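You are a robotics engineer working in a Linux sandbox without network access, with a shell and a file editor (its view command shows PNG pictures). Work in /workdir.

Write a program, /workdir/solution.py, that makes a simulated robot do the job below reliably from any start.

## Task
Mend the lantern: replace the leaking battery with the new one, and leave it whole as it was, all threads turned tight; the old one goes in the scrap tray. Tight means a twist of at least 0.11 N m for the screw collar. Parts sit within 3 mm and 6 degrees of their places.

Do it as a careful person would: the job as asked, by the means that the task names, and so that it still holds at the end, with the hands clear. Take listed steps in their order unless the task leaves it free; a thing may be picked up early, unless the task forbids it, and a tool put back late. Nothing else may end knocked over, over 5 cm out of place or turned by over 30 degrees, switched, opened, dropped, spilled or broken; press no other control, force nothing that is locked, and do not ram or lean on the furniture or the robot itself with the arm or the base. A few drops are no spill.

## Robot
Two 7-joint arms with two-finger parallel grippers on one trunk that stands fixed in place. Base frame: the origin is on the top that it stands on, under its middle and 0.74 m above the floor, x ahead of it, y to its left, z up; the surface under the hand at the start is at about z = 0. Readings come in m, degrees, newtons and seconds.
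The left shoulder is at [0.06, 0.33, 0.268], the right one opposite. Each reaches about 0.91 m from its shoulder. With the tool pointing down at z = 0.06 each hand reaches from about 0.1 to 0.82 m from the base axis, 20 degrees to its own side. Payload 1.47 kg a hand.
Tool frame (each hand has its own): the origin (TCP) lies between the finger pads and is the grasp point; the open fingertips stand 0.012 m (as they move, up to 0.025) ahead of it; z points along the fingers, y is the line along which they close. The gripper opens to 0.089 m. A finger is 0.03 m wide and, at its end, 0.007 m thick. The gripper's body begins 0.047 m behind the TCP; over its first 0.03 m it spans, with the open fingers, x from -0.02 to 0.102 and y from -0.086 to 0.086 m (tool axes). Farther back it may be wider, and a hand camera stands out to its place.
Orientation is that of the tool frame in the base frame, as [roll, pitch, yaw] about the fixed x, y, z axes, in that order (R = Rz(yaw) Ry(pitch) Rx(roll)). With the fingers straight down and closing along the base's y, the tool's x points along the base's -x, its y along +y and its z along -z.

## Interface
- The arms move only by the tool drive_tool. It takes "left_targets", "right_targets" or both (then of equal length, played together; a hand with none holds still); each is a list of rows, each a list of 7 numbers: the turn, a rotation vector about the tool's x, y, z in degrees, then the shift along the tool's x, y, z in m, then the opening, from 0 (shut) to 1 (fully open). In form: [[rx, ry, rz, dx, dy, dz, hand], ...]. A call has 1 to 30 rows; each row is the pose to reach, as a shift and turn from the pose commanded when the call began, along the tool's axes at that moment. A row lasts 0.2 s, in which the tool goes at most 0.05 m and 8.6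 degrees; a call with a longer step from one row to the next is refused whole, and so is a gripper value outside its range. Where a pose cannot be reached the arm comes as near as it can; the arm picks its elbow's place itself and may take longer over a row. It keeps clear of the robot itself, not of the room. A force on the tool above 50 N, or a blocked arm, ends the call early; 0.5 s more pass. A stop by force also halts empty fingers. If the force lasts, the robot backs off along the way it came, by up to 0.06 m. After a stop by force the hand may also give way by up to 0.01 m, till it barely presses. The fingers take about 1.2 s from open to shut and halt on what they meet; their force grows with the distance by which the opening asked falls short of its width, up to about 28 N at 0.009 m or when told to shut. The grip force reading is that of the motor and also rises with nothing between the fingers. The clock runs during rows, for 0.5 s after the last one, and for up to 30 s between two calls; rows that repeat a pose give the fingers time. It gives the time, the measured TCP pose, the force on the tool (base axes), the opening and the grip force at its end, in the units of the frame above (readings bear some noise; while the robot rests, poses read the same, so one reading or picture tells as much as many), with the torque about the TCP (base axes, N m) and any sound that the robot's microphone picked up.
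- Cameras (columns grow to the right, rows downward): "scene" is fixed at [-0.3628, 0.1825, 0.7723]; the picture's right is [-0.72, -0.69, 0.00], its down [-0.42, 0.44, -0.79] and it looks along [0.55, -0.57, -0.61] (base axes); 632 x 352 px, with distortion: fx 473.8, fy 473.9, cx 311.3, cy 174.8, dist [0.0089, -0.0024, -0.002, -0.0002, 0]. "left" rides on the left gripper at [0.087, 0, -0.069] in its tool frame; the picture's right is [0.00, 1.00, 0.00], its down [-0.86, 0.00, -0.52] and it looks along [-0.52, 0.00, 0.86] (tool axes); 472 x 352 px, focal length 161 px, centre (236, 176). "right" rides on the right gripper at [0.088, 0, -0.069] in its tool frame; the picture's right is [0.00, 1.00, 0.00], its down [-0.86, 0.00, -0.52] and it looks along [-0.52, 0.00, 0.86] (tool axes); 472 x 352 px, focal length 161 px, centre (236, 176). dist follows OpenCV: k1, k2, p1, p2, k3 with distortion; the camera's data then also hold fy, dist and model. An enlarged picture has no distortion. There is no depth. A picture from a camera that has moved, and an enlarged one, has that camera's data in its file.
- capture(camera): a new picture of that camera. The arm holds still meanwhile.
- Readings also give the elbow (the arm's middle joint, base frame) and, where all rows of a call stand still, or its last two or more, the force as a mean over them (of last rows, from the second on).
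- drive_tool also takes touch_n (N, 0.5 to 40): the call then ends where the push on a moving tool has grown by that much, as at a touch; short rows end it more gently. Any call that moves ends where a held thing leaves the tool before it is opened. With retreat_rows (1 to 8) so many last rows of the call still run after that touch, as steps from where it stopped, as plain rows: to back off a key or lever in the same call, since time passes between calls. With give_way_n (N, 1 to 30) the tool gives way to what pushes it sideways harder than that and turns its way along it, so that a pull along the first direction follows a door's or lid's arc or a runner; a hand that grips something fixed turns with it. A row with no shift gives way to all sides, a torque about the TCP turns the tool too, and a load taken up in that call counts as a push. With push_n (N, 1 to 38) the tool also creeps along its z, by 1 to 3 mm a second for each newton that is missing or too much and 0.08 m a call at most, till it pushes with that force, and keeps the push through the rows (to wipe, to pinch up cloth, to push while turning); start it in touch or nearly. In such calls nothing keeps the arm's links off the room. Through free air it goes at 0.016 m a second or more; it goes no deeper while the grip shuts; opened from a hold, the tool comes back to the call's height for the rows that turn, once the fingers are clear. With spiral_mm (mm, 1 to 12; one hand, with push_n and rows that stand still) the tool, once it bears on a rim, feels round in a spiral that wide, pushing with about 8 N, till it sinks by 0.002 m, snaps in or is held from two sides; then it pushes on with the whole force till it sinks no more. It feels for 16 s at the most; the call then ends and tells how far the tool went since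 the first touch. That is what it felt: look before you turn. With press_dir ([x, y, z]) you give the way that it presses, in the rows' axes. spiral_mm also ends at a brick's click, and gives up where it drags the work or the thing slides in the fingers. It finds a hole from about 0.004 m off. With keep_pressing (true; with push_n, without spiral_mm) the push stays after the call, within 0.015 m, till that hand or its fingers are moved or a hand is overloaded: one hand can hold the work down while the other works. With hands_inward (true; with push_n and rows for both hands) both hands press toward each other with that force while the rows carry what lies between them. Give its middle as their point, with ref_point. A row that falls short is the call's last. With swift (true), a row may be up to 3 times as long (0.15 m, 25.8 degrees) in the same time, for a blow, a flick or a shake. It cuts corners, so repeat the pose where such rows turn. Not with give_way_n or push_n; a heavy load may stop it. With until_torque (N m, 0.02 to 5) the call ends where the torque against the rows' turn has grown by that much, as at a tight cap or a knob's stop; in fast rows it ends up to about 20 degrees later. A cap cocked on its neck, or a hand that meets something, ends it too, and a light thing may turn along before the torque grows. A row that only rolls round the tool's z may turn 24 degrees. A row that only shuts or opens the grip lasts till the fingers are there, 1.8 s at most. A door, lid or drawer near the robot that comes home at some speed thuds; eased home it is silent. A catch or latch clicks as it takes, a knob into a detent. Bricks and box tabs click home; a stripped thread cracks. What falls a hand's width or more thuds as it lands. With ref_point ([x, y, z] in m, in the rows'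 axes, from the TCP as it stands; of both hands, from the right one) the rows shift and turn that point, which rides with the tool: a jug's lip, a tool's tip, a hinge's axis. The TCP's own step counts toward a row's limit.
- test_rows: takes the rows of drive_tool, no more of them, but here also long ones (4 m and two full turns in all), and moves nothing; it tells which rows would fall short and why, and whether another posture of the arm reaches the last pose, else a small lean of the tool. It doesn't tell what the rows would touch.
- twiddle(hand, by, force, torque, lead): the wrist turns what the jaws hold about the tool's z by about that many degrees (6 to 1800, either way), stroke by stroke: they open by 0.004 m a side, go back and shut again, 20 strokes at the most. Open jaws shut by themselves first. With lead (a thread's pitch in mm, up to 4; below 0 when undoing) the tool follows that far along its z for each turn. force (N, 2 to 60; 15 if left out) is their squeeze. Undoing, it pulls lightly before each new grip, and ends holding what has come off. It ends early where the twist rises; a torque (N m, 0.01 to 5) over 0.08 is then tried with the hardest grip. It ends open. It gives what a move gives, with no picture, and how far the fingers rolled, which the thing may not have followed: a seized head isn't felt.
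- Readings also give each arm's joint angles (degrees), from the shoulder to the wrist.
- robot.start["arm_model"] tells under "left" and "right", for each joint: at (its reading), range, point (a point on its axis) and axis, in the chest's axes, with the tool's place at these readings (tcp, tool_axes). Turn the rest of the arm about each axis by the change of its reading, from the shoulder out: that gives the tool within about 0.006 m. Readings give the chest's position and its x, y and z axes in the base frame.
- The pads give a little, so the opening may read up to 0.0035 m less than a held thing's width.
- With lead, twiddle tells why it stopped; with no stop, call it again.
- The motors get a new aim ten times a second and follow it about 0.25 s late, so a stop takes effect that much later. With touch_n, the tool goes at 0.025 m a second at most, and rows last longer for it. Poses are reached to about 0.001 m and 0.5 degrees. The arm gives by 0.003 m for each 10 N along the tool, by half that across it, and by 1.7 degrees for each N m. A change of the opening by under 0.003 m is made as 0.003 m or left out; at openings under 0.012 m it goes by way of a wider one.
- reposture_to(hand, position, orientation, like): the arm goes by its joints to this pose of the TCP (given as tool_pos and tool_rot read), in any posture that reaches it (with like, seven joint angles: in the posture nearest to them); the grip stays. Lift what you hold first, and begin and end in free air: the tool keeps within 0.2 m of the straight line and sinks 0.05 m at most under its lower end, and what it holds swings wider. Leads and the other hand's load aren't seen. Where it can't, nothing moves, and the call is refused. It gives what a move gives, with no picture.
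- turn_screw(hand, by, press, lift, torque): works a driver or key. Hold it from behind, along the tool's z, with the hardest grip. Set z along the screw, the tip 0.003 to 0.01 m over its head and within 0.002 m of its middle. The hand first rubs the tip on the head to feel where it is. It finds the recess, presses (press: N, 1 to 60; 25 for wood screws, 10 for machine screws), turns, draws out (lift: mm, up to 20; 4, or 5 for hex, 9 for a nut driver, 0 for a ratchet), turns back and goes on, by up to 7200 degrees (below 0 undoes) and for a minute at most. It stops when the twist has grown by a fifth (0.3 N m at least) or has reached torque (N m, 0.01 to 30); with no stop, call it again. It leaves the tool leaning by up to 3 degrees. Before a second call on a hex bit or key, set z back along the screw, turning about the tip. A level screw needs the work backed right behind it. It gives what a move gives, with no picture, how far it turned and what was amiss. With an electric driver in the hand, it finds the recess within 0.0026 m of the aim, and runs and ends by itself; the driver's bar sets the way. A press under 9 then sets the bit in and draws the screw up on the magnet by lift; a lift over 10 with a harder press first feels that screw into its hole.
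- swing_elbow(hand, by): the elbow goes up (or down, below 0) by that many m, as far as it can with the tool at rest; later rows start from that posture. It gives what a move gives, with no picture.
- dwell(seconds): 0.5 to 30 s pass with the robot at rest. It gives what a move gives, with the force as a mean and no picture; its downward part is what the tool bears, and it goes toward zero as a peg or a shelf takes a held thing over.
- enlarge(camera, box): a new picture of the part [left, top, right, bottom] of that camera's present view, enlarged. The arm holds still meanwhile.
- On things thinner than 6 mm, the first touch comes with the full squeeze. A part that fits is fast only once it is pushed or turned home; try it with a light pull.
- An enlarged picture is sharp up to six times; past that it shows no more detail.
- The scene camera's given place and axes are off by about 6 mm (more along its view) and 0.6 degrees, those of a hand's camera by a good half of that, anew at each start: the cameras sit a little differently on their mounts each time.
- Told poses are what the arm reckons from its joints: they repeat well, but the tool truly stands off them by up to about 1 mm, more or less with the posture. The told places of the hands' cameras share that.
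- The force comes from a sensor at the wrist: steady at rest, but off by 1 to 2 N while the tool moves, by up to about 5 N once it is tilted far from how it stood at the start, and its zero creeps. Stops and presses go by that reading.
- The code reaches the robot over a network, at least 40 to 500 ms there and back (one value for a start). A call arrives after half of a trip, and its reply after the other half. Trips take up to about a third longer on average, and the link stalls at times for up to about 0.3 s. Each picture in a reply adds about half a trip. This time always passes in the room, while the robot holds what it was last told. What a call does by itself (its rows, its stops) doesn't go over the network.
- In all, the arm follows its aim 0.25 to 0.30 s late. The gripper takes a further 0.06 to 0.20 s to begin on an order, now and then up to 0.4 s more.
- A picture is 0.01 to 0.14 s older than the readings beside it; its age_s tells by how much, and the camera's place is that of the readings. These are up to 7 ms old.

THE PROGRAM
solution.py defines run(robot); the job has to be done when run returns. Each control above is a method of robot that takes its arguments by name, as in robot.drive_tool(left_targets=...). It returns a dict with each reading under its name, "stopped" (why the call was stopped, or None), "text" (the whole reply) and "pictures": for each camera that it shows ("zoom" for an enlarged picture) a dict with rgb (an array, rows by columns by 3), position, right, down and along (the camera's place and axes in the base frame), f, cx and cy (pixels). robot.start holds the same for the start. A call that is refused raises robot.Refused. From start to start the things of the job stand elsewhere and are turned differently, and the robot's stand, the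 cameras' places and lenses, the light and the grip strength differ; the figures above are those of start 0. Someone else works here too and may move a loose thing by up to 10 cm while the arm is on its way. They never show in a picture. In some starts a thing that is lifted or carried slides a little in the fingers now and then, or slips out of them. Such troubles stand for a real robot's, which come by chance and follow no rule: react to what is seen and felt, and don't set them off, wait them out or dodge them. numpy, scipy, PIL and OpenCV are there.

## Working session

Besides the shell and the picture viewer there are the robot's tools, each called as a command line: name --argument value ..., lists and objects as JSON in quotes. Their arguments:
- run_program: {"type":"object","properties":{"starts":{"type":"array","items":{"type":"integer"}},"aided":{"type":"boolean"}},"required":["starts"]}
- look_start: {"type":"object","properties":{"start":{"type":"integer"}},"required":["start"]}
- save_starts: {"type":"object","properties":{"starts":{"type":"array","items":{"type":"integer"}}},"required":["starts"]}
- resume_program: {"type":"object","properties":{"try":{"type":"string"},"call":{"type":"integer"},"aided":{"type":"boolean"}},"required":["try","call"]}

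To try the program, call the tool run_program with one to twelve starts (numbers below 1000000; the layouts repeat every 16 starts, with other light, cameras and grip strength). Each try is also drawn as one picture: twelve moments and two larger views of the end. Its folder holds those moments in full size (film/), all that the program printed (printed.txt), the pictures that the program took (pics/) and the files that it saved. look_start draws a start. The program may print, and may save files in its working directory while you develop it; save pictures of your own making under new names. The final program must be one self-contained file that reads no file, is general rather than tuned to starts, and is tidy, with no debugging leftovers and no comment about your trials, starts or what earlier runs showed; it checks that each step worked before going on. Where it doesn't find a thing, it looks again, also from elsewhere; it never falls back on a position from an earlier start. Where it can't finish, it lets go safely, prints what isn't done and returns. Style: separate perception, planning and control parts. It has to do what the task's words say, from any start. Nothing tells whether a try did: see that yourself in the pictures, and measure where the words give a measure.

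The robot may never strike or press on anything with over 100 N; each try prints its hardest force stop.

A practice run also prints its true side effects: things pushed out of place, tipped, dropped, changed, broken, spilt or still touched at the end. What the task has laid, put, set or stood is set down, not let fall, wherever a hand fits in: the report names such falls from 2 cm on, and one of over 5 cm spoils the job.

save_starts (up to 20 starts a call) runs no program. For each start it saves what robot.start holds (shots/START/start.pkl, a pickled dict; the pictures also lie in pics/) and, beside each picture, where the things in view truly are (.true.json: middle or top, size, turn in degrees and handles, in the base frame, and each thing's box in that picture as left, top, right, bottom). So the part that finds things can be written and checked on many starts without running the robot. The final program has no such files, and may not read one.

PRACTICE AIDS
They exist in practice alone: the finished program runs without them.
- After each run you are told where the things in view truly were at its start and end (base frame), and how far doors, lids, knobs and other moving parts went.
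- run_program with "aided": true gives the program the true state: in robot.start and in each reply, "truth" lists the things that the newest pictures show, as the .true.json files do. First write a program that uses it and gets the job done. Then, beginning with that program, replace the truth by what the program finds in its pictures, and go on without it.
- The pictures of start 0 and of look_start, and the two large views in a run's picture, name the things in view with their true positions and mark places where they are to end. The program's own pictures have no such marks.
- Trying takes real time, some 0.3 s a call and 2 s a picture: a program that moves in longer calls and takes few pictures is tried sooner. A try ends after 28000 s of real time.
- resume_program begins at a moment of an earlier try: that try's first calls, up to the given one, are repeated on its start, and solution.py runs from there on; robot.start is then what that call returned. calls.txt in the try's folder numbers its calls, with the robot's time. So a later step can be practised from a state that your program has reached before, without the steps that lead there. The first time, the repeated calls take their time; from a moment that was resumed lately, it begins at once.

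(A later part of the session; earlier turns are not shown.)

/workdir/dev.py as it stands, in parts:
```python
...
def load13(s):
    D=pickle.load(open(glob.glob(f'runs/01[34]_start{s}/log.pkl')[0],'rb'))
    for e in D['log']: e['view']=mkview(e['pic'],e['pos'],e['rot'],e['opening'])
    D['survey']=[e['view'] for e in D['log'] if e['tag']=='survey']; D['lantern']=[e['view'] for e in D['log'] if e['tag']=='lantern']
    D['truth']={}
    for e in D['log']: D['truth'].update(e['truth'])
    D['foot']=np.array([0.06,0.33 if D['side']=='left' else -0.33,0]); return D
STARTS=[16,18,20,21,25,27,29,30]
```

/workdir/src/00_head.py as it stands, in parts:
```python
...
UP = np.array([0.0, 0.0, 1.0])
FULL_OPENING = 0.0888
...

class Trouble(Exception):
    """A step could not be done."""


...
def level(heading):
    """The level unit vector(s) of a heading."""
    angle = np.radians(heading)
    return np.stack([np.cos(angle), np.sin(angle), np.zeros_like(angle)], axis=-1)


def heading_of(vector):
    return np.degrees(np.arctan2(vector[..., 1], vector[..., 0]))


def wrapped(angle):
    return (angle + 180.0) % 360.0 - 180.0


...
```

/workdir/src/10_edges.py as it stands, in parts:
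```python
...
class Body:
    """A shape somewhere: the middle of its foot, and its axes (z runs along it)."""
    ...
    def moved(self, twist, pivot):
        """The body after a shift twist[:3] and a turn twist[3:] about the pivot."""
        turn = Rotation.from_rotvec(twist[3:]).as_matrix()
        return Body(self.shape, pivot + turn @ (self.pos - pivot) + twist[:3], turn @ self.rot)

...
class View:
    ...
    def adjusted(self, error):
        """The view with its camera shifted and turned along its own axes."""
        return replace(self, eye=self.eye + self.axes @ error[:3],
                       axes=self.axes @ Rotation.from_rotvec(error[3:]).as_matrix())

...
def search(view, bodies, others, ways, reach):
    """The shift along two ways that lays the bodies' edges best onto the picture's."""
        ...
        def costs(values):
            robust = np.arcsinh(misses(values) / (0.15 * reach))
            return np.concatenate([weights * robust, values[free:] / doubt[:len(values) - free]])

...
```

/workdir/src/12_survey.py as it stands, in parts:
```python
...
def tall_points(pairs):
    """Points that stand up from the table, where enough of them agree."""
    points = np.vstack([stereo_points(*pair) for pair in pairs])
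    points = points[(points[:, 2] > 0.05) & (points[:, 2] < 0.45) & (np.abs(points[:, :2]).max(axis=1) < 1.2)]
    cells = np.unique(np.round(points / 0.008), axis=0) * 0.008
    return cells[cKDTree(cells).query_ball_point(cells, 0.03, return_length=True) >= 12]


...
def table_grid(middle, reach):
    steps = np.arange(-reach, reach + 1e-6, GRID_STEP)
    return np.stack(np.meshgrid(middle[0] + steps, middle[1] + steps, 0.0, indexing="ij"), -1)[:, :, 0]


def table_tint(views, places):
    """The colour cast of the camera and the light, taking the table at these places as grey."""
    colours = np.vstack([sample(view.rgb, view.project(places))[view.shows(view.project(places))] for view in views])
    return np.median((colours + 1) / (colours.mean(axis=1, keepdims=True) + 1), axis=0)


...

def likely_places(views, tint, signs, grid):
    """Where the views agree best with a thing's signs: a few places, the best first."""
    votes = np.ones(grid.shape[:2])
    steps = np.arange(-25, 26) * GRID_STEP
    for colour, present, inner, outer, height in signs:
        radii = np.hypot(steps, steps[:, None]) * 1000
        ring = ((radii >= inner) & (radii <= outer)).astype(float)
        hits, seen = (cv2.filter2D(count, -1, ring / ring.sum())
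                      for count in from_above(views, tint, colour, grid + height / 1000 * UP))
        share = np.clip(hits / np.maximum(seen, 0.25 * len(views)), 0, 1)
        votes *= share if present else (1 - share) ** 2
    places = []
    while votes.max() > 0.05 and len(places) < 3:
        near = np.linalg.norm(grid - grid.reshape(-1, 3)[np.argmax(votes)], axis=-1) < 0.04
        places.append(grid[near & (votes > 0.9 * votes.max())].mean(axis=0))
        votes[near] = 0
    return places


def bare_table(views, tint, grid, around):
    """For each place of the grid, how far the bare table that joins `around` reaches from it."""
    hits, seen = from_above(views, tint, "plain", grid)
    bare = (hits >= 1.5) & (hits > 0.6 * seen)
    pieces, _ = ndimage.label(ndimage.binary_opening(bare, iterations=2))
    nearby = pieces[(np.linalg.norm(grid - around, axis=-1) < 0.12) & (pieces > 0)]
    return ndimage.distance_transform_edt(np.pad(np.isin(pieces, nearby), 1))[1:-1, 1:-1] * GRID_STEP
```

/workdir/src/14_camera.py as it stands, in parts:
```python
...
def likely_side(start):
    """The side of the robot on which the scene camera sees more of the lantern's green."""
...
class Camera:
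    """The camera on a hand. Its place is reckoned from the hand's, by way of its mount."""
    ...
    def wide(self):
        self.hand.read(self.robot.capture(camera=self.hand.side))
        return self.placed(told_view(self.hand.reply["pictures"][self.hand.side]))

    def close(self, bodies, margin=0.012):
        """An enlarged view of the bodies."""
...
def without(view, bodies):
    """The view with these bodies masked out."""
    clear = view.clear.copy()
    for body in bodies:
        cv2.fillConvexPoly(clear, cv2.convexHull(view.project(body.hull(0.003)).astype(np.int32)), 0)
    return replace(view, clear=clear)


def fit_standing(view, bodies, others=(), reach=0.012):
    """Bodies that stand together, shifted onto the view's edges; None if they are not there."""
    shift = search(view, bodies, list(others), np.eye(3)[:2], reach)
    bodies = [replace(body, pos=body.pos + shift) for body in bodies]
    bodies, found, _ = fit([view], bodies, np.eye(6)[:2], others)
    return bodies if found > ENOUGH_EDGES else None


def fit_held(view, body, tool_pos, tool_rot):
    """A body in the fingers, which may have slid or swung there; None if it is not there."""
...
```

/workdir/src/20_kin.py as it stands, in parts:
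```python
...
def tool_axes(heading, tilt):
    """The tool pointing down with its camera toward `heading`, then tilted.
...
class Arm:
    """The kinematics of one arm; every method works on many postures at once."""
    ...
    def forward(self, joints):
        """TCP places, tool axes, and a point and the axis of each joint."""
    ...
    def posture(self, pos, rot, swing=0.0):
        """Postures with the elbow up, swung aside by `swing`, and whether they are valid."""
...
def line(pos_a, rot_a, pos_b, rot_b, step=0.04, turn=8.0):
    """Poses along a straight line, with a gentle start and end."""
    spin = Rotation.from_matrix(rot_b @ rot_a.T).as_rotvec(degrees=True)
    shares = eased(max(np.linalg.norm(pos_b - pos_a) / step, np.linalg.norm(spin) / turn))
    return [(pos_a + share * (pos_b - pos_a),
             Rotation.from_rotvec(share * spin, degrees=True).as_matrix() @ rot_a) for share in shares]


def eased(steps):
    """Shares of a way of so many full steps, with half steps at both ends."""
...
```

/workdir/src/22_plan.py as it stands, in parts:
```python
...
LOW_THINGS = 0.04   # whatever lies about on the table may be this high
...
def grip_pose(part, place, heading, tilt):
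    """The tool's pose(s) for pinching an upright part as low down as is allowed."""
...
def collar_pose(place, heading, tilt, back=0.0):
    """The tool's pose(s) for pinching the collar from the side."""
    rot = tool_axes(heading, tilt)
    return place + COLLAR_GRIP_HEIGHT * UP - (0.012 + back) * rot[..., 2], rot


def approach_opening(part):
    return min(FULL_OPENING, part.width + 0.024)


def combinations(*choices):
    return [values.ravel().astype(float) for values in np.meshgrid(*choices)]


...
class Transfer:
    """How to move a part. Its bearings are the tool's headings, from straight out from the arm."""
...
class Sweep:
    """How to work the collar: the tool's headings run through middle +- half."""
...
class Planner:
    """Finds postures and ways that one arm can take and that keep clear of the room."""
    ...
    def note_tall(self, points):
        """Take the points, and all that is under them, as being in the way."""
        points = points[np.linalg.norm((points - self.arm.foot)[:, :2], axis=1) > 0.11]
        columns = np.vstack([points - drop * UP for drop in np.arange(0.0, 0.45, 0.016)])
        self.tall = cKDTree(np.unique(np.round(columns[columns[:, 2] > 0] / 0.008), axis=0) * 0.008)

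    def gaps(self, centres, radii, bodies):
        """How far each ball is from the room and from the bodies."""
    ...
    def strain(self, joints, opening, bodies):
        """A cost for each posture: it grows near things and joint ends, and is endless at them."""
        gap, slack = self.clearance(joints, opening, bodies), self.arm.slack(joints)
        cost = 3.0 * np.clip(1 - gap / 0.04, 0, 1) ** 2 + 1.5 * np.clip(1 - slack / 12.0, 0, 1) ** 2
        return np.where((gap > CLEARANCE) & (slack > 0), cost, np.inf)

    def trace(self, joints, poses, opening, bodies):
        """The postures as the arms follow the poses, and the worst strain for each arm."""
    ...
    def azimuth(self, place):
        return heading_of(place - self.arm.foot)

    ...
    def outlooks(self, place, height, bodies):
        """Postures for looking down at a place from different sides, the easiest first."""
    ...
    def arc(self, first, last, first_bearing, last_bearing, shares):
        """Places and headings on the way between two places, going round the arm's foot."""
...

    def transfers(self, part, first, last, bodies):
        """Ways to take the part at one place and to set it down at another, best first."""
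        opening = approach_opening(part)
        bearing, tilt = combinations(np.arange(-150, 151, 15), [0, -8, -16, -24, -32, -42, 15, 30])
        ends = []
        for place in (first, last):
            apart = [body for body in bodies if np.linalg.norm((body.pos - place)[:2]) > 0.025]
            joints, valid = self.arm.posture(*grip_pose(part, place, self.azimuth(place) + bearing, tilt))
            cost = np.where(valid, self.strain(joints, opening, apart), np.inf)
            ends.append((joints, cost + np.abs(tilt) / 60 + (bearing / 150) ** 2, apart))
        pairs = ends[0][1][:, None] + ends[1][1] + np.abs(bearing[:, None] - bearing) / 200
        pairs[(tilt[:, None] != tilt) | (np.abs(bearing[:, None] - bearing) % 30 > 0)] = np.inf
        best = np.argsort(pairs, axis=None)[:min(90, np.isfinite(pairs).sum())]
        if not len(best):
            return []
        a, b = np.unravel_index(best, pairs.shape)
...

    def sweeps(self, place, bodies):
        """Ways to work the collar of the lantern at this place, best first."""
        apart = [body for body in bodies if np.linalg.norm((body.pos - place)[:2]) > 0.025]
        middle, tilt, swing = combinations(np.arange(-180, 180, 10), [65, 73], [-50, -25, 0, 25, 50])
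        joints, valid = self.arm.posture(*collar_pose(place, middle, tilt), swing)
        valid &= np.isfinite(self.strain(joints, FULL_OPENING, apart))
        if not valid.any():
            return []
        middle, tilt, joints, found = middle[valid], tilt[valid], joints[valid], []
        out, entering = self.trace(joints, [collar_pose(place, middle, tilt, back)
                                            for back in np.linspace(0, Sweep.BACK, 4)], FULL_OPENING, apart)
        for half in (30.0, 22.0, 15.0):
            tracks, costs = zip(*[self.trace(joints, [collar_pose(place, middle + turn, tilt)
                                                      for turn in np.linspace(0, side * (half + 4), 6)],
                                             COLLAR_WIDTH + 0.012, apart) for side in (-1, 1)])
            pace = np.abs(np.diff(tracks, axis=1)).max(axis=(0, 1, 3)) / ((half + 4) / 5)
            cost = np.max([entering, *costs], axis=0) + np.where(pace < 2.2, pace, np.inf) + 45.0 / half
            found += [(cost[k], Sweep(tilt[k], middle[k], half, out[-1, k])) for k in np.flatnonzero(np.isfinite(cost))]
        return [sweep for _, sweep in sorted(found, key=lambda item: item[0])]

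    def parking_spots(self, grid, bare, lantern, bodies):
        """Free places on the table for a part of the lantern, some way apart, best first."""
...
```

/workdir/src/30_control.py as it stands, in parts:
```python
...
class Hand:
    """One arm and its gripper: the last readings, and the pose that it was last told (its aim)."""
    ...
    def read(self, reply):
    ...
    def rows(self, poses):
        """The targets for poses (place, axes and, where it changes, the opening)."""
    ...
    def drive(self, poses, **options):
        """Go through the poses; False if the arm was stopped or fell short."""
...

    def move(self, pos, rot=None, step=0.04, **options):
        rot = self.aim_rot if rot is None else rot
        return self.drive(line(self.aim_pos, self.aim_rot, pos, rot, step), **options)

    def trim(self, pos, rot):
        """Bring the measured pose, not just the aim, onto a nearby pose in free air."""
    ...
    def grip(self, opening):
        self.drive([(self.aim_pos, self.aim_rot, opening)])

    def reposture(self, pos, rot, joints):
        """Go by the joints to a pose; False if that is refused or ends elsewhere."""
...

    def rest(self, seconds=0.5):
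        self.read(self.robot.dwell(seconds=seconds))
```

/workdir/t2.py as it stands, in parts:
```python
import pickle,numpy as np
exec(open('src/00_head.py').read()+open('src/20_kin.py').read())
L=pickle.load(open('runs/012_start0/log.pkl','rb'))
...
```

```bash
cd /workdir && python3 - <<'EOF'
s=open('src/22_plan.py').read()
a=s.index("    def transfers("); b=s.index("    def sweeps(")
s=s[:a]+'''    def grips(self, part, place, bodies):
        """All grips of a part at a place: their bearings, tilts, postures and costs."""
        bearing, tilt = combinations(np.arange(-150, 151, 15), [0, -8, -16, -24, -32, -42, 15, 30])
        joints, valid = self.arm.posture(*grip_pose(part, place, self.azimuth(place) + bearing, tilt))
        cost = np.where(valid, self.strain(joints, approach_opening(part), apart(bodies, place)), np.inf)
        return bearing, tilt, joints, cost + np.abs(tilt) / 60 + (bearing / 150) ** 2

    def carrying_height(self, part, first, last, bodies):
        """The least height at which a part passes over all that is on its way."""
        places = np.array([place for place, _ in self.arc(first, last, 0, 0, np.linspace(0, 1, 15))])
        for height in np.arange(LOW_THINGS + 0.02, 0.28, 0.005):
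            rim = places[:, None] + part.shape.radius * level(np.arange(0.0, 360.0, 45.0)) + height * UP
            if self.gaps(rim, 0.0, bodies).min() > 0.015:
                break
        return height - part.hanging.bottom

    def transfers(self, part, first, last, bodies, held=None):
        """Ways to take the part at one place and to set it down at another, best first.

        `held` gives bearing, tilt and posture where the part is in the fingers already.
        """
        start_bearing, start_tilt, joints, start_cost = \\
            self.grips(part, first, bodies) if held is None else [np.array([value]) for value in (*held, 0.0)]
        end_bearing, end_tilt, _, end_cost = self.grips(part, last, bodies)
        pairs = start_cost[:, None] + end_cost + np.abs(start_bearing[:, None] - end_bearing) / 200
        pairs[start_tilt[:, None] != end_tilt] = np.inf
        best = np.argsort(pairs, axis=None)[:min(150, np.isfinite(pairs).sum())]
        if not len(best):
            return []
        a, b = np.unravel_index(best, pairs.shape)
        way = self.arc(first, last, start_bearing[a], end_bearing[b], np.linspace(0, 1, 9))
        height, opening = self.carrying_height(part, first, last, bodies), approach_opening(part)
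        hover = part.shape.top - part.lowest + 0.035

        def poses(steps, heights):
            return [grip_pose(part, place + z * UP, heading, start_tilt[a]) for place, heading in steps for z in heights]

        near, far = apart(bodies, first), apart(bodies, last)
        hovering, come = self.trace(joints[a], poses(way[:1], [first[2] + hover * (held is None)]), opening, near)
        lifted, lift = self.trace(joints[a], poses(way[:1], np.linspace(first[2], height, 3)[1:]), part.width, near)
        across, cross = self.trace(lifted[-1], poses(way[1:], [height]), part.width, bodies)
        _, lower = self.trace(across[-1], poses(way[-1:], np.linspace(height, last[2], 4)[1:]), opening, far)
        cost = pairs[a, b] + np.max([lift, cross, lower] + [come] * (held is None), axis=0)
        return [Transfer(start_tilt[a[k]], start_bearing[a[k]], end_bearing[b[k]], height, hover, hovering[-1, k])
                for k in np.argsort(cost) if np.isfinite(cost[k])]

'''+s[b:]
s=s.replace('''        apart = [body for body in bodies if np.linalg.norm((body.pos - place)[:2]) > 0.025]
        middle, tilt, swing''','''        others = apart(bodies, place)
        middle, tilt, swing''').replace("FULL_OPENING, apart)","FULL_OPENING, others)").replace("0.012, apart)","0.012, others)")
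s=s.replace('''def combinations(''','''def apart(bodies, place):
    """The bodies that do not stand at this place."""
    return [body for body in bodies if np.linalg.norm((body.pos - place)[:2]) > 0.025 and body.shape is not TRAY.shape]


def combinations(''')
open('src/22_plan.py','w').write(s)

s=open('src/00_head.py').read()
s=s.replace('''class Trouble(Exception):
    """A step could not be done."""
''','''class Setback(Exception):
    """A step went wrong; another attempt may succeed."""


class Trouble(Exception):
    """A step cannot be done."""
''')
open('src/00_head.py','w').write(s)

s=open('src/12_survey.py').read()
s=s.replace("def likely_places(views, tint, signs, grid):","def likely_places(views, tint, signs, grid, least=0.05):").replace("votes.max() > 0.05","votes.max() > least")
open('src/12_survey.py','w').write(s)

s=open('src/30_control.py').read()
s=s.replace('''    def move(self, pos''','''    def can_follow(self, poses):
        return "fall short" not in self.robot.test_rows(**self.rows(poses))["text"]

    def move(self, pos''')
s=s.replace('''    def rest(self, seconds=0.5):
        self.read(self.robot.dwell(seconds=seconds))
''','''    def rest(self):
        self.read(self.robot.dwell(seconds=0.5))

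    def load(self):
        """The downward force on the tool at rest."""
        self.rest()
        return -self.force[2]

    def twist(self, place):
        """The mean twist on the tool about the upright line through a place."""
        twists = []
        for _ in range(4):
            self.rest()
            twists.append((self.torque + np.cross(self.pos - place, self.force))[2])
        return np.mean(twists)

    def holds(self, width):
        return self.aim_opening == 0.0 and abs(self.opening - width) < 0.004
''')
open('src/30_control.py','w').write(s)
EOF
cat > src/40_job.py <<'EOF'


# ---------------------------------------------------------------------------
# The job
# ---------------------------------------------------------------------------

STATIONS = [(-25, 0, 10), (0, 0, 10), (25, 0, 10), (50, 0, 10), (75, 0, 10), (100, 0, 10), (75, -50, -25)]
ATTEMPTS = 5


class Scene:
    """Where the things are: the places of the loose ones, and the parts that are in the lantern."""

    def __init__(self):
        self.places, self.stack = {}, [OLD, LAMP, TOP]

    def place(self, part):
        return self.places[BASE] + part.seat * UP if part in self.stack else self.places[part]

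    def group(self, part):
        """The bodies that stand together with the part."""
        if part is BASE or part in self.stack:
            return [Body(BASE.shape, self.places[BASE])] + [Body(each.hanging, self.place(each)) for each in self.stack]
        return [Body(part.shape, self.places[part])]

    def bodies(self, but=None):
        but = BASE if but in self.stack else but
        return [body for part in self.places if part is not but for body in self.group(part)]

    def bodies_without(self, part):
        """All bodies once the part has been taken up."""
        return [body for body in self.bodies()
                if body.shape not in (part.shape, part.hanging) or np.any(body.pos != self.place(part))]

    def remove(self, part):
        self.places.pop(part, None)
        self.stack = [each for each in self.stack if each is not part]


@dataclass
class Hold:
    """A part in the fingers: its pose in the tool frame, and the tilt at which it was taken."""

    part: Part
    pos: np.ndarray
    rot: np.ndarray
    tilt: float

    def body(self, hand):
        return Body(self.part.hanging, hand.pos + hand.rot @ self.pos, hand.rot @ self.rot)

    def tool_pose(self, place, heading):
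        """The tool's pose that stands the part upright at a place."""
        rot = tool_axes(heading, np.degrees(np.arctan2(self.rot[0, 2], -self.rot[2, 2])))
        return place - rot @ self.pos, rot


class Job:
    """The work of one arm on the lantern."""

    def __init__(self, robot, side):
        self.hand = Hand(robot, side)
        self.camera = Camera(robot, self.hand)
        self.arm = Arm(robot.start, side)
        self.planner = Planner(self.arm, Arm(robot.start, "left" if side == "right" else "right"))
        self.scene = Scene()
        self.grid = table_grid(self.arm.foot + [0.1, 0.0, 0.0], 0.42)
        self.tint = self.bare = self.hold = None

    # Getting about

    def heading(self):
        return heading_of(self.hand.rot[:, 1]) + 90.0

    def rise(self):
        """From the start, go up and to the first station."""
        self.hand.move(np.array([*self.hand.pos[:2], 0.36]))
        pos, rot = self.planner.station(0.0)
        if not self.hand.reposture(pos, rot, self.arm.posture(pos[None], rot[None])[0][0]):
            raise Trouble(f"the {self.hand.side} arm cannot be raised")

    def travel(self, goal):
        """Take the empty hand to a posture; False if no way there is open."""
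        for attempt in range(3):
            routes = self.planner.routes(self.hand.joints, goal, self.hand.opening, self.scene.bodies())
            if len(routes) <= attempt:
                break
            pos, rot, _, _ = self.arm.forward(np.array(routes[attempt]))
            if all(self.hand.reposture(*stop) for stop in zip(pos, rot, routes[attempt])):
                return True
        return False

    def withdraw(self, azimuth=0.0):
        pos, rot = self.planner.station(azimuth)
        if not self.travel(self.arm.posture(pos[None], rot[None])[0][0]):
            raise Setback("the way up is blocked")

    def must(self, done, what):
        if not done:
            raise Setback(f"the hand was stopped while {what}")

    # Finding things

    def survey(self, in_depth=False):
        """Views of the whole work place; in depth, they come in pairs."""
        self.withdraw(STATIONS[0][0])
        views = []
        for station in STATIONS:
            pos, rot = self.planner.station(*station)
            for aside in (-0.022, 0.022) if in_depth else (0.0,):
                self.must(self.hand.move(pos - self.arm.outward * aside * rot[:, 1], rot), "looking round")
                views.append(self.camera.wide())
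        if self.tint is None:
            self.tint = table_tint(views, self.grid[np.linalg.norm(self.grid - self.arm.foot, axis=-1) < 0.3][::7])
        return views

    def explore(self):
        """Find the lantern, the new battery and the tray, and what stands in the way."""
        views = self.survey(in_depth=True)
        tall = tall_points(zip(views[::2], views[1::2]))
        for part, least in ((BASE, 0.2), (NEW, 0.05), (TRAY, 0.4)):
            for place in likely_places(views, self.tint, part.signs, self.grid, least)[:1]:
                self.scene.places[part] = place
                tall = tall[np.linalg.norm((tall - place)[:, :2], axis=1) > part.shape.radius + 0.03]
        self.planner.note_tall(tall)
        if BASE not in self.scene.places:
            raise Setback("the lantern is not in sight")
        self.bare = bare_table(views, self.tint, self.grid, self.scene.places[BASE])

    def calibrate(self):
        """Learn how the camera sits on the hand, from views of the lantern from several sides."""
        lantern = self.scene.group(BASE)
        views = [self.camera.close(lantern, 0.025)
                 for joints in self.planner.outlooks(lantern[0].pos, 0.15, self.scene.bodies()) if self.travel(joints)]
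        if len(views) < 2:
            raise Setback("the lantern cannot be looked at")
        shift = np.median([search(view, lantern, [], np.eye(3)[:2], 0.02) for view in views], axis=0)
        lantern, found, error = fit(views, [replace(body, pos=body.pos + shift) for body in lantern],
                                    np.eye(6)[:2], camera=True)
        if found < ENOUGH_EDGES + 0.15:
            raise Setback("the views of the lantern do not agree")
        self.camera.mount = self.camera.mount.adjusted(error)
        self.scene.places[BASE] = lantern[0].pos

    def held_bodies(self):
        return [self.hold.body(self.hand)] if self.hold else []

    def confirm(self, part, place):
        """Look closely whether a loose part or the base stands near a place, and note where."""
        guess = Scene()
        guess.places, guess.stack = {part: place}, self.scene.stack
        group = guess.group(part)
        group = fit_standing(self.camera.close(group), group, self.scene.bodies(but=part) + self.held_bodies())
        if group:
            self.scene.places[part] = group[0].pos
        return bool(group)

    def spot(self, part):
        """Look for a part from where the hand is; True if it is seen."""
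        part = BASE if part in self.scene.stack else part
        last = self.scene.places[part]
        if part is not TRAY and self.confirm(part, last):
            return True
        views = [without(self.camera.wide(), self.held_bodies())]
        for place in likely_places(views, self.tint, part.signs, table_grid(last, 0.14), 0.4 if part is TRAY else 0.05):
            if part is TRAY:
                self.scene.places[TRAY] = place
            if part is TRAY or self.confirm(part, place + last[2] * UP):
                return True
        return False

    def find(self, part):
        """Look for a part from several sides, and then over the whole work place."""
        part = BASE if part in self.scene.stack else part

        def guesses():
            if part in self.scene.places:
                yield self.scene.places[part]
            for _ in range(2):
                yield from likely_places(self.survey(), self.tint, part.signs, self.grid)

        for place in guesses():
            self.scene.places[part] = place
            top = max(body.pos[2] + body.shape.top for body in self.scene.group(part))
            for joints in self.planner.outlooks(place * [1, 1, 0], max(top, 0.11), self.scene.bodies())[:2]:
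                if self.travel(joints) and self.spot(part):
                    return
        self.scene.remove(part)
        raise Trouble(f"the {part.name} cannot be found")

    def still_there(self, part, tolerance=0.012):
        """Look at a part that the hand has come to; it is a setback if it is gone or has moved."""
        before = self.scene.place(part)
        if not self.spot(part):
            raise Lost(part)
        if np.linalg.norm(self.scene.place(part) - before) > tolerance:
            raise Setback(f"the {part.name} has moved")
        return self.scene.place(part)

    # The collar

    def reach_collar(self):
        """Bring the open fingers round the collar."""
        self.hand.grip(FULL_OPENING)
        place = self.scene.places[BASE]
        for sweep in self.planner.sweeps(place, self.scene.bodies())[:8]:
            turns = np.linspace(-1, 1, 7) * sweep.half
            way = [collar_pose(place, sweep.middle + turn, sweep.tilt) for turn in (0, *turns[2::-1], *turns[1:])]
            if self.travel(sweep.joints) and self.hand.can_follow(way):
                break
        else:
            raise Trouble("the collar cannot be reached")
        place = self.still_there(BASE)
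        self.must(self.hand.move(*collar_pose(place, sweep.middle, sweep.tilt, 0.075)), "coming to the collar")
        self.must(self.hand.move(*collar_pose(place, sweep.middle, sweep.tilt), touch_n=6), "coming to the collar")
        self.hand.trim(*collar_pose(place, sweep.middle, sweep.tilt))
        return sweep

    def leave_collar(self, sweep):
        self.hand.grip(FULL_OPENING)
        self.hand.drive(self.swing(sweep, self.heading(), sweep.middle)
                        + line(*collar_pose(self.scene.places[BASE], sweep.middle, sweep.tilt),
                               *collar_pose(self.scene.places[BASE], sweep.middle, sweep.tilt, Sweep.BACK), 0.025))

    def swing(self, sweep, first, last, pitch=0.0, push=0.0):
        """Poses round the collar from one heading to another, following the thread's pitch."""
        turn = wrapped(last - first)
        return [collar_pose(self.scene.places[BASE] + (pitch * share * turn / 360 - push) * UP,
                            first + share * turn, sweep.tilt) for share in eased(abs(turn) / 8.4)]

    def stroke(self, sweep, turn, push=0.0):
        """Take a new grip on the collar and turn it; pushed down, the base holds better on the table."""
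        hand, first, last = self.hand, sweep.middle - turn / 2, sweep.middle + turn / 2
        back = self.swing(sweep, self.heading(), first)
        poses = [(hand.aim_pos, hand.aim_rot, COLLAR_WIDTH + 0.012), *back, back[-1], (*back[-1], 0.0)]
        poses += self.swing(sweep, first, first, push=push) * (push > 0) + self.swing(sweep, first, last, THREAD_PITCH, push)
        self.must(hand.drive(poses), "turning the collar")
        if not hand.holds(COLLAR_WIDTH):
            raise Lost(BASE)
        return abs(turn)

    def collar_is_free(self):
        """Lift the collar a little: while its thread holds, the whole lantern comes along."""
        hand = self.hand
        pos, before = hand.aim_pos, hand.load()
        hand.move(pos + 0.004 * UP)
        weight = hand.load() - before
        hand.move(pos)
        return weight < 3.0

    def undo_collar(self):
        sweep = self.reach_collar()
        try:
            for _ in range(2):
                self.undone += self.stroke(sweep, 2 * sweep.half, push=0.0015)
            while self.undone < THREAD_TURN or not self.collar_is_free():
                if self.undone > 2.5 * THREAD_TURN:
                    raise Trouble("the collar does not come undone")
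                self.undone += self.stroke(sweep, 2 * sweep.half, push=0.0015 * (self.undone > 1.4 * THREAD_TURN))
        finally:
            self.leave_collar(sweep)

    def tighten_collar(self):
        hand, sweep = self.hand, self.reach_collar()
        try:
            while self.done_up + 2 * sweep.half < 0.9 * THREAD_TURN:
                self.done_up += self.stroke(sweep, -2 * sweep.half)
            while self.done_up < 2.2 * THREAD_TURN:
                self.done_up += self.stroke(sweep, -24.0, push=0.0015)
                twist = hand.twist(self.scene.places[BASE])
                hand.grip(COLLAR_WIDTH + 0.012)
                twist -= hand.twist(self.scene.places[BASE])
                print(f"twist {twist:.2f} after {self.done_up:.0f}") #DBG
                if twist > TIGHT_TWIST + 0.08:
                    return
            raise Trouble("the collar does not get tight")
        finally:
            self.leave_collar(sweep)

    # Moving parts

    def destinations(self, part, goal):
        if goal is BASE:
            return [self.scene.places[BASE] + part.seat * UP]
        if goal is TRAY:
            return [self.scene.places[TRAY] + TRAY_FLOOR * UP]
        return self.planner.parking_spots(self.grid, self.bare, self.scene.places[BASE], self.scene.bodies())

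    def come_over(self, part, goal):
        """Bring the hand above a part, so that it can take it to the goal; gives the plan and the place there."""
        hand, place, bodies = self.hand, self.scene.place(part), self.scene.bodies_without(part)
        hand.grip(approach_opening(part))
        for target in self.destinations(part, goal):
            tried = set()
            for plan in self.planner.transfers(part, place, target, bodies):
                if (plan.tilt, plan.first_bearing) in tried or len(tried) > 5:
                    continue
                tried.add((plan.tilt, plan.first_bearing))
                way = self.planner.arc(place, target, plan.first_bearing, plan.last_bearing, np.linspace(0, 1, 5))
                way = [(place, way[0][1])] + [(spot + plan.height * UP, to) for spot, to in way] + [(target, way[-1][1])]
                if self.travel(plan.joints) and hand.can_follow([grip_pose(part, *stop, plan.tilt) for stop in way]):
                    return plan, target
        raise Trouble(f"there is no way to move the {part.name}")

    def take(self, part, plan):
        hand, heading = self.hand, self.heading()
        pos, rot = grip_pose(part, self.still_there(part), heading, plan.tilt)
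        self.must(hand.move(pos + 0.8 * plan.hover * UP, rot), f"coming to the {part.name}")
        self.must(hand.move(pos, rot, touch_n=5), f"coming to the {part.name}")
        place = self.still_there(part, 0.006)
        hand.trim(*grip_pose(part, place, heading, plan.tilt))
        self.hold = Hold(part, (place - hand.pos) @ hand.rot, hand.rot.T, plan.tilt)
        pos, before = hand.aim_pos, hand.load()
        hand.grip(0.0)
        if not hand.holds(part.width):
            raise Lost(part)
        hand.move(pos + 0.008 * UP, step=0.008)
        if hand.load() - before > 3.5:
            hand.move(pos, step=0.008)
            self.hold = None
            raise Stuck(part)
        self.scene.remove(part)

    def check_hold(self, view=None):
        """See that the part is still in the fingers, and how it sits there."""
        hand, hold = self.hand, self.hold
        if not hand.holds(hold.part.width):
            raise Lost(hold.part)
        believed = hold.body(hand)
        seen = fit_held(view or self.camera.close([believed]), believed, hand.pos, hand.rot)
        if seen is not None:
            hold.pos, hold.rot = (seen.pos - hand.pos) @ hand.rot, hand.rot.T @ seen.rot

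    def carry(self, target):
        """Take the held part to above a place."""
        hand, hold = self.hand, self.hold
        here = hold.body(hand).pos
        held = wrapped(self.heading() - self.planner.azimuth(here)), hold.tilt, hand.joints
        for plan in self.planner.transfers(hold.part, here, target, self.scene.bodies(), held)[:4]:
            steps = max(np.linalg.norm((target - here)[:2]) / 0.025,
                        (abs(wrapped(self.planner.azimuth(target) - self.planner.azimuth(here)))
                         + abs(plan.last_bearing - plan.first_bearing)) / 7.0)
            way = self.planner.arc(here, target, plan.first_bearing, plan.last_bearing, [0.0, *eased(steps)])
            poses = [hold.tool_pose(place + plan.height * UP, heading) for place, heading in way]
            if hand.can_follow(poses[:-1:3] + poses[-1:]):
                done = hand.drive(line(hand.aim_pos, hand.aim_rot, *poses[0], 0.02) + poses[1:])
                if not hand.holds(hold.part.width):
                    raise Lost(hold.part)
                return self.must(done, f"carrying the {hold.part.name}")
        raise Setback(f"there is no way on for the {hold.part.name}")

    def lower(self, place, heading):
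        """Lower the held part until it rests; False if that is not at the place's height."""
        hand, hold = self.hand, self.hold
        if hand.move(*hold.tool_pose(place + 0.003 * UP, heading), touch_n=8):
            hand.move(*hold.tool_pose(place - 0.005 * UP, heading), step=0.001, touch_n=3)
        if not hand.holds(hold.part.width):
            raise Lost(hold.part)
        return abs(hold.body(hand).pos[2] - place[2]) < 0.003

    def release(self):
        hand, part = self.hand, self.hold.part
        hand.grip(approach_opening(part))
        self.hold = None
        self.must(hand.move(hand.aim_pos + (part.shape.top - part.lowest + 0.035) * UP, step=0.02), "drawing back")

    def set_down(self, place):
        hand, hold, heading = self.hand, self.hold, self.heading()
        self.check_hold()
        self.must(hand.move(*hold.tool_pose(place + (0.012 - hold.part.hanging.bottom) * UP, heading), touch_n=4),
                  f"setting the {hold.part.name} down")
        if not self.lower(place, heading):
            raise Setback(f"the {hold.part.name} finds no footing")
        self.scene.places[hold.part] = np.array([*hold.body(hand).pos[:2], place[2]])
        self.release()

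    def fit_in(self):
        """Put the held part into the lantern, which it hangs above."""
        hand, hold, heading = self.hand, self.hold, self.heading()
        part = hold.part
        for _ in range(3):
            above = hold.tool_pose(self.scene.places[BASE] + (part.entry + 0.012) * UP, heading)
            self.must(hand.move(*above, touch_n=5), f"bringing the {part.name} to the lantern")
            self.check_hold()
            base = self.still_there(BASE)
            hand.trim(*hold.tool_pose(base + (part.entry + 0.005) * UP, heading))
            if self.lower(base + part.seat * UP, heading):
                self.scene.stack.append(part)
                return self.release()
        raise Setback(f"the {part.name} does not go in")

    def bring(self, part, goal=None):
        """Move a part into the BASE, into the TRAY, or else to a free place on the table."""
        for thing in (part, goal):
            if thing and thing not in self.scene.stack and thing not in self.scene.places:
                self.find(thing)
        plan, target = self.come_over(part, goal)
        self.take(part, plan)
        self.carry(target)
        if goal:
            self.check_hold()
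            target = self.still_there(goal, 0.02) + target[2] * UP
        if goal is BASE:
            self.fit_in()
        else:
            self.set_down(target)
        self.still_there(part)

    def persist(self, step, *arguments):
        """Do a step, and after a setback get ready and do it again."""
        for _ in range(ATTEMPTS):
            try:
                return step(*arguments)
            except Setback as setback:
                print(f"{setback}; trying again")
                raise #DBG
        raise Trouble("it went wrong too often")

    def prepare(self):
        self.explore()
        self.calibrate()

    undone = done_up = 0.0

    def steps(self):
        return [("the lantern is not found", self.prepare),
                ("the collar is not undone", self.undo_collar),
                ("the top is not taken off", self.bring, TOP),
                ("the lamp unit is not taken out", self.bring, LAMP),
                ("the leaking battery is not in the tray", self.bring, OLD, TRAY),
                ("the new battery is not put in", self.bring, NEW, BASE),
                ("the lamp unit is not put back", self.bring, LAMP, BASE),
                ("the top is not put back", self.bring, TOP, BASE),
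                ("the collar is not tight", self.tighten_collar)]


class Lost(Setback):
    def __init__(self, part):
        super().__init__(f"the {part.name} is not where it should be")
        self.part = part


class Stuck(Setback):
    def __init__(self, part):
        super().__init__(f"the {part.name} does not come off")
        self.part = part


def run(robot):
    side = likely_side(robot.start)
    job, idle = Job(robot, side), Job(robot, "left" if side == "right" else "right")
    idle.rise()
    job.rise()
    for _, step, *arguments in job.steps():
        job.persist(step, *arguments)
    job.withdraw()
EOF
cat > dbg.py <<'EOF'


import pickle, traceback, time
np.set_printoptions(precision=4,suppress=True,linewidth=220)
_LOG=[]; _T={}; _J=[]
_NAMES={'lantern':'lantern base','scrap tray':'scrap tray','leaking battery':'leaking battery','new battery':'new battery','lamp unit':'lamp unit','top':'lantern hood'}
_HALF={'lantern':0.026,'scrap tray':0.015,'leaking battery':0.0305,'new battery':0.0305,'lamp unit':0.0295,'top':0.071}
class _Spy:
    def __init__(s,r): s._r=r; s.t=0
    def __getattr__(s,k):
        f=getattr(s._r,k)
        if k in('start','Refused'): return f
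        def g(**kw):
            try: r=f(**kw)
            except s._r.Refused as e: print('   REFUSED',k,str(e)[:160]); raise
            s.t=r.get('time_s',s.t); t=r.get('truth'); t=t['things'] if isinstance(t,dict) else t
            for x in t or []:
                if 'centre' in x: _T[x['name']]=x
            if r.get('stopped'): print('   stop t=%.0f'%s.t,k,str(r['stopped'])[:110])
            ex=[l for l in r['text'].split('\n') if any(w in l for w in('sound','heard','thud','crack','click','out of reach','fall short'))]
            if ex: print('   text t=%.0f'%s.t,k,str(ex)[:200])
            return r
        return g
def _true(part):
    x=_T.get(_NAMES[part.name]); return None if x is None else np.array(x['centre'])-_HALF[part.name]*UP
def _mm(v): return (np.array(v)*1000).round(1)
def _wrap(cls,name,after=None,before=None):
    f=getattr(cls,name)
    def g(self,*a,**k):
        if before: before(self,*a)
        r=f(self,*a,**k)
        if after: after(self,r,*a)
        return r
    setattr(cls,name,g)
def _snap(c,v,*a):
    j=[j for j in _J if j.camera is c][0]
    _LOG.append(dict(t=c.robot.t,rgb=v.rgb,eye=v.eye,axes=v.axes,focal=v.focal,centre=v.centre,pos=c.hand.pos,rot=c.hand.rot,opening=c.hand.opening,joints=c.hand.joints,truth=dict(_T),
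        places={p.name:x for p,x in j.scene.places.items()},stack=[p.name for p in j.scene.stack],hold=j.hold and (j.hold.part.name,j.hold.pos,j.hold.rot)))
_wrap(Camera,'wide',_snap); _wrap(Camera,'close',_snap); _wrap(Job,'__init__',lambda s,r,*a:_J.append(s))
_fit=fit; _last=[0]
def fit(*a,**k):
    r=_fit(*a,**k); _last[0]=r[1]
    if k.get('camera'): print('   calib',round(r[1],2),_mm(r[2]))
    return r
def _conf(s,r,part,place):
    t=_true(part); print('   see#%d %s %s %.2f'%(len(_LOG)-1,part.name,r,_last[0]),'moved',_mm(s.scene.places[part]-place)[:2],'err',None if t is None else _mm(s.scene.places[part]-t)[:2])
_wrap(Job,'confirm',_conf)
_prev=[None]
def _held(s,r,*a):
    b=s.hold.body(s.hand); t=_true(s.hold.part)
    print('   held#%d %.2f'%(len(_LOG)-1,_last[0]),'change',_mm(b.pos-_prev[0].pos),'lean %.1f'%np.degrees(np.arccos(min(1,b.rot[2,2]))),'err',None if t is None else (_mm(b.pos+b.rot[:,2]*_HALF[s.hold.part.name]-t-_HALF[s.hold.part.name]*UP),_T[_NAMES[s.hold.part.name]]['tilt']))
_wrap(Job,'check_hold',_held,lambda s,*a:_prev.__setitem__(0,s.hold.body(s.hand)))
_wrap(Job,'persist',before=lambda s,step,*a:print('== t=%.0f'%s.hand.robot.t,step.__name__,[p.name for p in a]))
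_wrap(Job,'come_over',lambda s,r,*a:print('   plan tilt %d bearings %d %d height %.3f to'%(r[0].tilt,r[0].first_bearing,r[0].last_bearing,r[0].height),r[1].round(3),s.hand.joints.round()))
_wrap(Job,'reach_collar',lambda s,r:print('   sweep',r.tilt,r.middle,r.half,s.hand.joints.round()))
_wrap(Job,'leave_collar',before=lambda s,*a:print('   leave',s.undone,s.done_up,s.hand.joints.round()))
_wrap(Job,'lower',lambda s,r,place,h:print('   lower',r,_mm(s.hold.body(s.hand).pos-place),s.hand.force))
_wrap(Job,'collar_is_free',lambda s,r:print('   free',r,s.undone))
_wrap(Job,'explore',lambda s,r:print('   found',[(p.name,x.round(3)[:2]) for p,x in s.scene.places.items()]))
_run=run
def run(robot):
    try: _run(_Spy(robot))
    except Exception: print(traceback.format_exc()[-900:])
    for k in ('lantern base','screw collar','lantern globe','lantern hood','lamp unit','seal ring','reflector','new battery','leaking battery'):
        if k in _T: print(k,_T[k]['centre'],_T[k]['yaw'],_T[k]['tilt'],end='; ')
    pickle.dump(dict(log=_LOG,tall=[j.planner.tall.data for j in _J],bare=[j.bare for j in _J]),open('log.pkl','wb'))
EOF
cat > t6.py <<'EOF'
exec(open('dev.py').read())
for s in STARTS:
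    D=load13(s); V=D['survey']; st=pickle.load(open(f'shots/{s%16}/start.pkl','rb')); A=Arm(st,D['side']); P=Planner(A,Arm(st,'left' if D['side']=='right' else 'right'))
    G=table_grid(A.foot+[0.1,0,0],0.42); tint=table_tint(V,G[np.linalg.norm(G-A.foot,axis=-1)<0.3][::7]); tall=tall_points(zip(V[::2],V[1::2])); S=Scene()
    for part,least in ((BASE,0.2),(NEW,0.05),(TRAY,0.4)):
        c=likely_places(V,tint,part.signs,G,least); S.places[part]=c[0]; tall=tall[np.linalg.norm((tall-c[0])[:,:2],axis=1)>part.shape.radius+0.03]
    P.note_tall(tall); bare=bare_table(V,tint,G,S.places[BASE]); t=time.time()
    L=S.group(BASE); sh=np.median([search(v,L,[],np.eye(3)[:2],0.02) for v in D['lantern']],axis=0); L,found,err=fit(D['lantern'],[replace(b,pos=b.pos+sh) for b in L],np.eye(6)[:2],camera=True)
    print('==',s,'calib %.2f'%found,(err*1e3).round(1),len(P.outlooks(L[0].pos,0.15,S.bodies())),'%.1fs'%(time.time()-t)); S.places[BASE]=L[0].pos; t=time.time()
    sw=P.sweeps(S.places[BASE],S.bodies()); print('  sweeps',len(sw),sw and (sw[0].tilt,sw[0].middle,sw[0].half,sw[0].joints.round()),'%.1fs'%(time.time()-t))
    p,R=P.station(0.); q=A.posture(p[None],R[None])[0][0]
    if sw: t=time.time(); r=P.routes(q,sw[0].joints,0.088,S.bodies()); print('  route',len(r),r and len(r[0]),'%.1fs'%(time.time()-t),end=''); q=sw[0].joints
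    for part,goal in ((TOP,None),(LAMP,None),(OLD,TRAY),(NEW,BASE),(LAMP,BASE),(TOP,BASE)):
        t=time.time(); T=[S.places[BASE]+part.seat*UP] if goal is BASE else [S.places[TRAY]+0.004*UP] if goal is TRAY else P.parking_spots(G,bare,S.places[BASE],S.bodies())
        for k,tg in enumerate(T):
            pl=P.transfers(part,S.place(part),tg,S.bodies_without(part))
            if pl: break
        if not pl: print(' | NO',part.name); break
        r=P.routes(q,pl[0].joints,approach_opening(part),S.bodies()); q=pl[0].joints
        print(' | %s k%d n%d t%d b%d,%d h%.2f %s r%s'%(part.name[:4],k,len(pl),pl[0].tilt,pl[0].first_bearing,pl[0].last_bearing,pl[0].height,tg[:2].round(2) if goal is None else '',r and len(r[0])),end='')
        S.remove(part)
        if goal is BASE: S.stack.append(part)
        else: S.places[part]=tg
    print(' %.1fs'%(time.time()-t))
EOF
python3 t6.py 2>&1 | sed 's/np.float64//g'
```

```text
== 16 calib 0.85 [-0.2  2.5  3.1  0.3 -1.4 -4.2] 3 1.2s
  sweeps 39 ((73.0), (80.0), 22.0, array([-111.,   34.,   46.,  133.,   19.,   84., -149.])) 0.4s
  route 71 2 0.5s | top k0 n150 t-8 b0,0 h0.15 [ 0.28 -0.52] r2 | lamp k0 n139 t-8 b45,45 h0.09 [ 0.39 -0.17] r1 | leak k0 n150 t-16 b30,15 h0.07  r1 | new  k0 n24 t-32 b0,-45 h0.28  r1 | lamp k0 n139 t-8 b30,30 h0.09  r1 | top k0 n150 t0 b0,0 h0.15  r2 0.9s
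== 18 calib 0.84 [ 0.3 -0.9 -2.   2.4 -3.3 -2.2] 3 1.2s
  sweeps 325 ((65.0), (-170.0), 30.0, array([ -44.,   50.,   48.,   97.,  -14.,  112., -152.])) 0.5s
  route 111 1 0.2s | top k0 n150 t-8 b0,0 h0.15 [0.34 0.47] r2 | lamp k0 n150 t-8 b0,0 h0.09 [0.28 0.18] r1 | leak k0 n150 t-24 b0,0 h0.07  r1 | new  k0 n150 t-8 b0,0 h0.07  r1 | lamp k0 n150 t-8 b0,0 h0.09  r2 | top k0 n150 t-8 b0,0 h0.15  r2 0.4s
== 20 calib 0.88 [-0.4  4.2  1.6  1.5 -2.7  0.6] 3 1.3s
  sweeps 10 ((65.0), (100.0), 22.0, array([-109.,   25.,   48.,  132.,    6.,   92., -156.])) 0.5s
  route 49 2 0.4s | top k0 n145 t-24 b-45,-75 h0.15 [ 0.3  -0.47] r2 | lamp k0 n150 t-24 b0,0 h0.09 [ 0.16 -0.51] r1 | leak k0 n150 t-24 b15,15 h0.08  r1 | new  k0 n150 t-24 b-15,15 h0.11  r2 | lamp k0 n150 t-24 b0,0 h0.09  r1 | top k0 n147 t-24 b-75,-30 h0.15  r1 0.9s
== 21 calib 0.85 [-1.3 -1.7  5.   1.7  3.7  4.3] 3 1.6s
  sweeps 168 ((65.0), (150.0), 30.0, array([ 69.,  36., -49., 118.,   8., 102., 156.])) 0.6s
  route 109 1 0.4s | top k0 n150 t-24 b0,0 h0.15 [0.35 0.24] r1 | lamp k0 n150 t-24 b30,30 h0.09 [0.35 0.35] r1 | leak k0 n150 t-24 b30,30 h0.07  r1 | new  k0 n150 t-24 b30,30 h0.07  r1 | lamp k0 n150 t-24 b15,15 h0.09  r1 | top k0 n150 t-24 b0,0 h0.15  r1 0.7s
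== 25 calib 0.86 [-1.1 -5.4  8.2  0.7  1.4  0.9] 3 1.5s
  sweeps 77 ((73.0), (70.0), 30.0, array([-123.,   38.,   47.,  127.,   15.,   87., -146.])) 1.1s
  route 63 2 1.1s | top k0 n150 t-8 b0,0 h0.15 [ 0.19 -0.56] r2 | lamp k0 n150 t-8 b0,0 h0.09 [ 0.3  -0.58] r1 | leak k0 n139 t-32 b-30,-30 h0.07  r1 | new  k0 n150 t-8 b-15,-15 h0.11  r2 | lamp k0 n150 t-8 b0,0 h0.09  r2 | top k0 n150 t-8 b0,0 h0.15  r1 1.0s
== 27 calib 0.82 [ 2.2 -2.1  3.2 -0.3  0.4 -0.5] 3 1.9s
  sweeps 56 ((65.0), (-100.0), 30.0, array([-39.,  38., -49., 116.,  11., 104., 157.])) 0.5s
  route 116 1 0.5s | top k0 n150 t-16 b15,15 h0.15 [0.21 0.57] r1 | lamp k0 n150 t-16 b0,0 h0.11 [0.33 0.56] r1 | leak k0 n150 t-24 b0,0 h0.08  r1 | new  k0 n149 t-24 b-30,-15 h0.08  r1 | lamp k0 n145 t-24 b0,0 h0.11  r1 | top k0 n137 t-24 b0,0 h0.15  r1 1.0s
== 29 calib 0.82 [-4.6  1.  -7.6  1.1  1.2  1.9] 3 1.4s
  sweeps 100 ((65.0), (150.0), 30.0, array([ -1.,  30., -48., 126.,  -3.,  94., 154.])) 0.9s
  route 79 2 0.4s | top k0 n150 t-24 b0,0 h0.15 [ 0.19 -0.6 ] r2 | lamp k0 n150 t-16 b-15,-15 h0.11 [ 0.3  -0.57] r1 | leak k0 n150 t-24 b0,0 h0.07  r1 | new  k0 n150 t-24 b15,0 h0.07  r1 | lamp k0 n145 t-16 b-15,-15 h0.11  r2 | top k0 n145 t-16 b15,15 h0.15  r1 1.0s
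== 30 calib 0.83 [ 1.3 -2.3  5.3 -0.2 -2.7 -2.7] 3 1.3s
  sweeps 133 ((65.0), (-150.0), 30.0, array([ -72.,   35.,   49.,  120.,  -10.,  102., -158.])) 0.7s
  route 90 1 0.4s | top k0 n150 t-24 b0,0 h0.15 [0.34 0.33] r1 | lamp k0 n150 t-24 b0,0 h0.09 [0.11 0.55] r1 | leak k0 n150 t-24 b0,-15 h0.07  r1 | new  k0 n150 t-32 b0,0 h0.07  r1 | lamp k0 n150 t-24 b0,0 h0.09  r1 | top k0 n125 t-24 b0,0 h0.15  r1 0.8s
```

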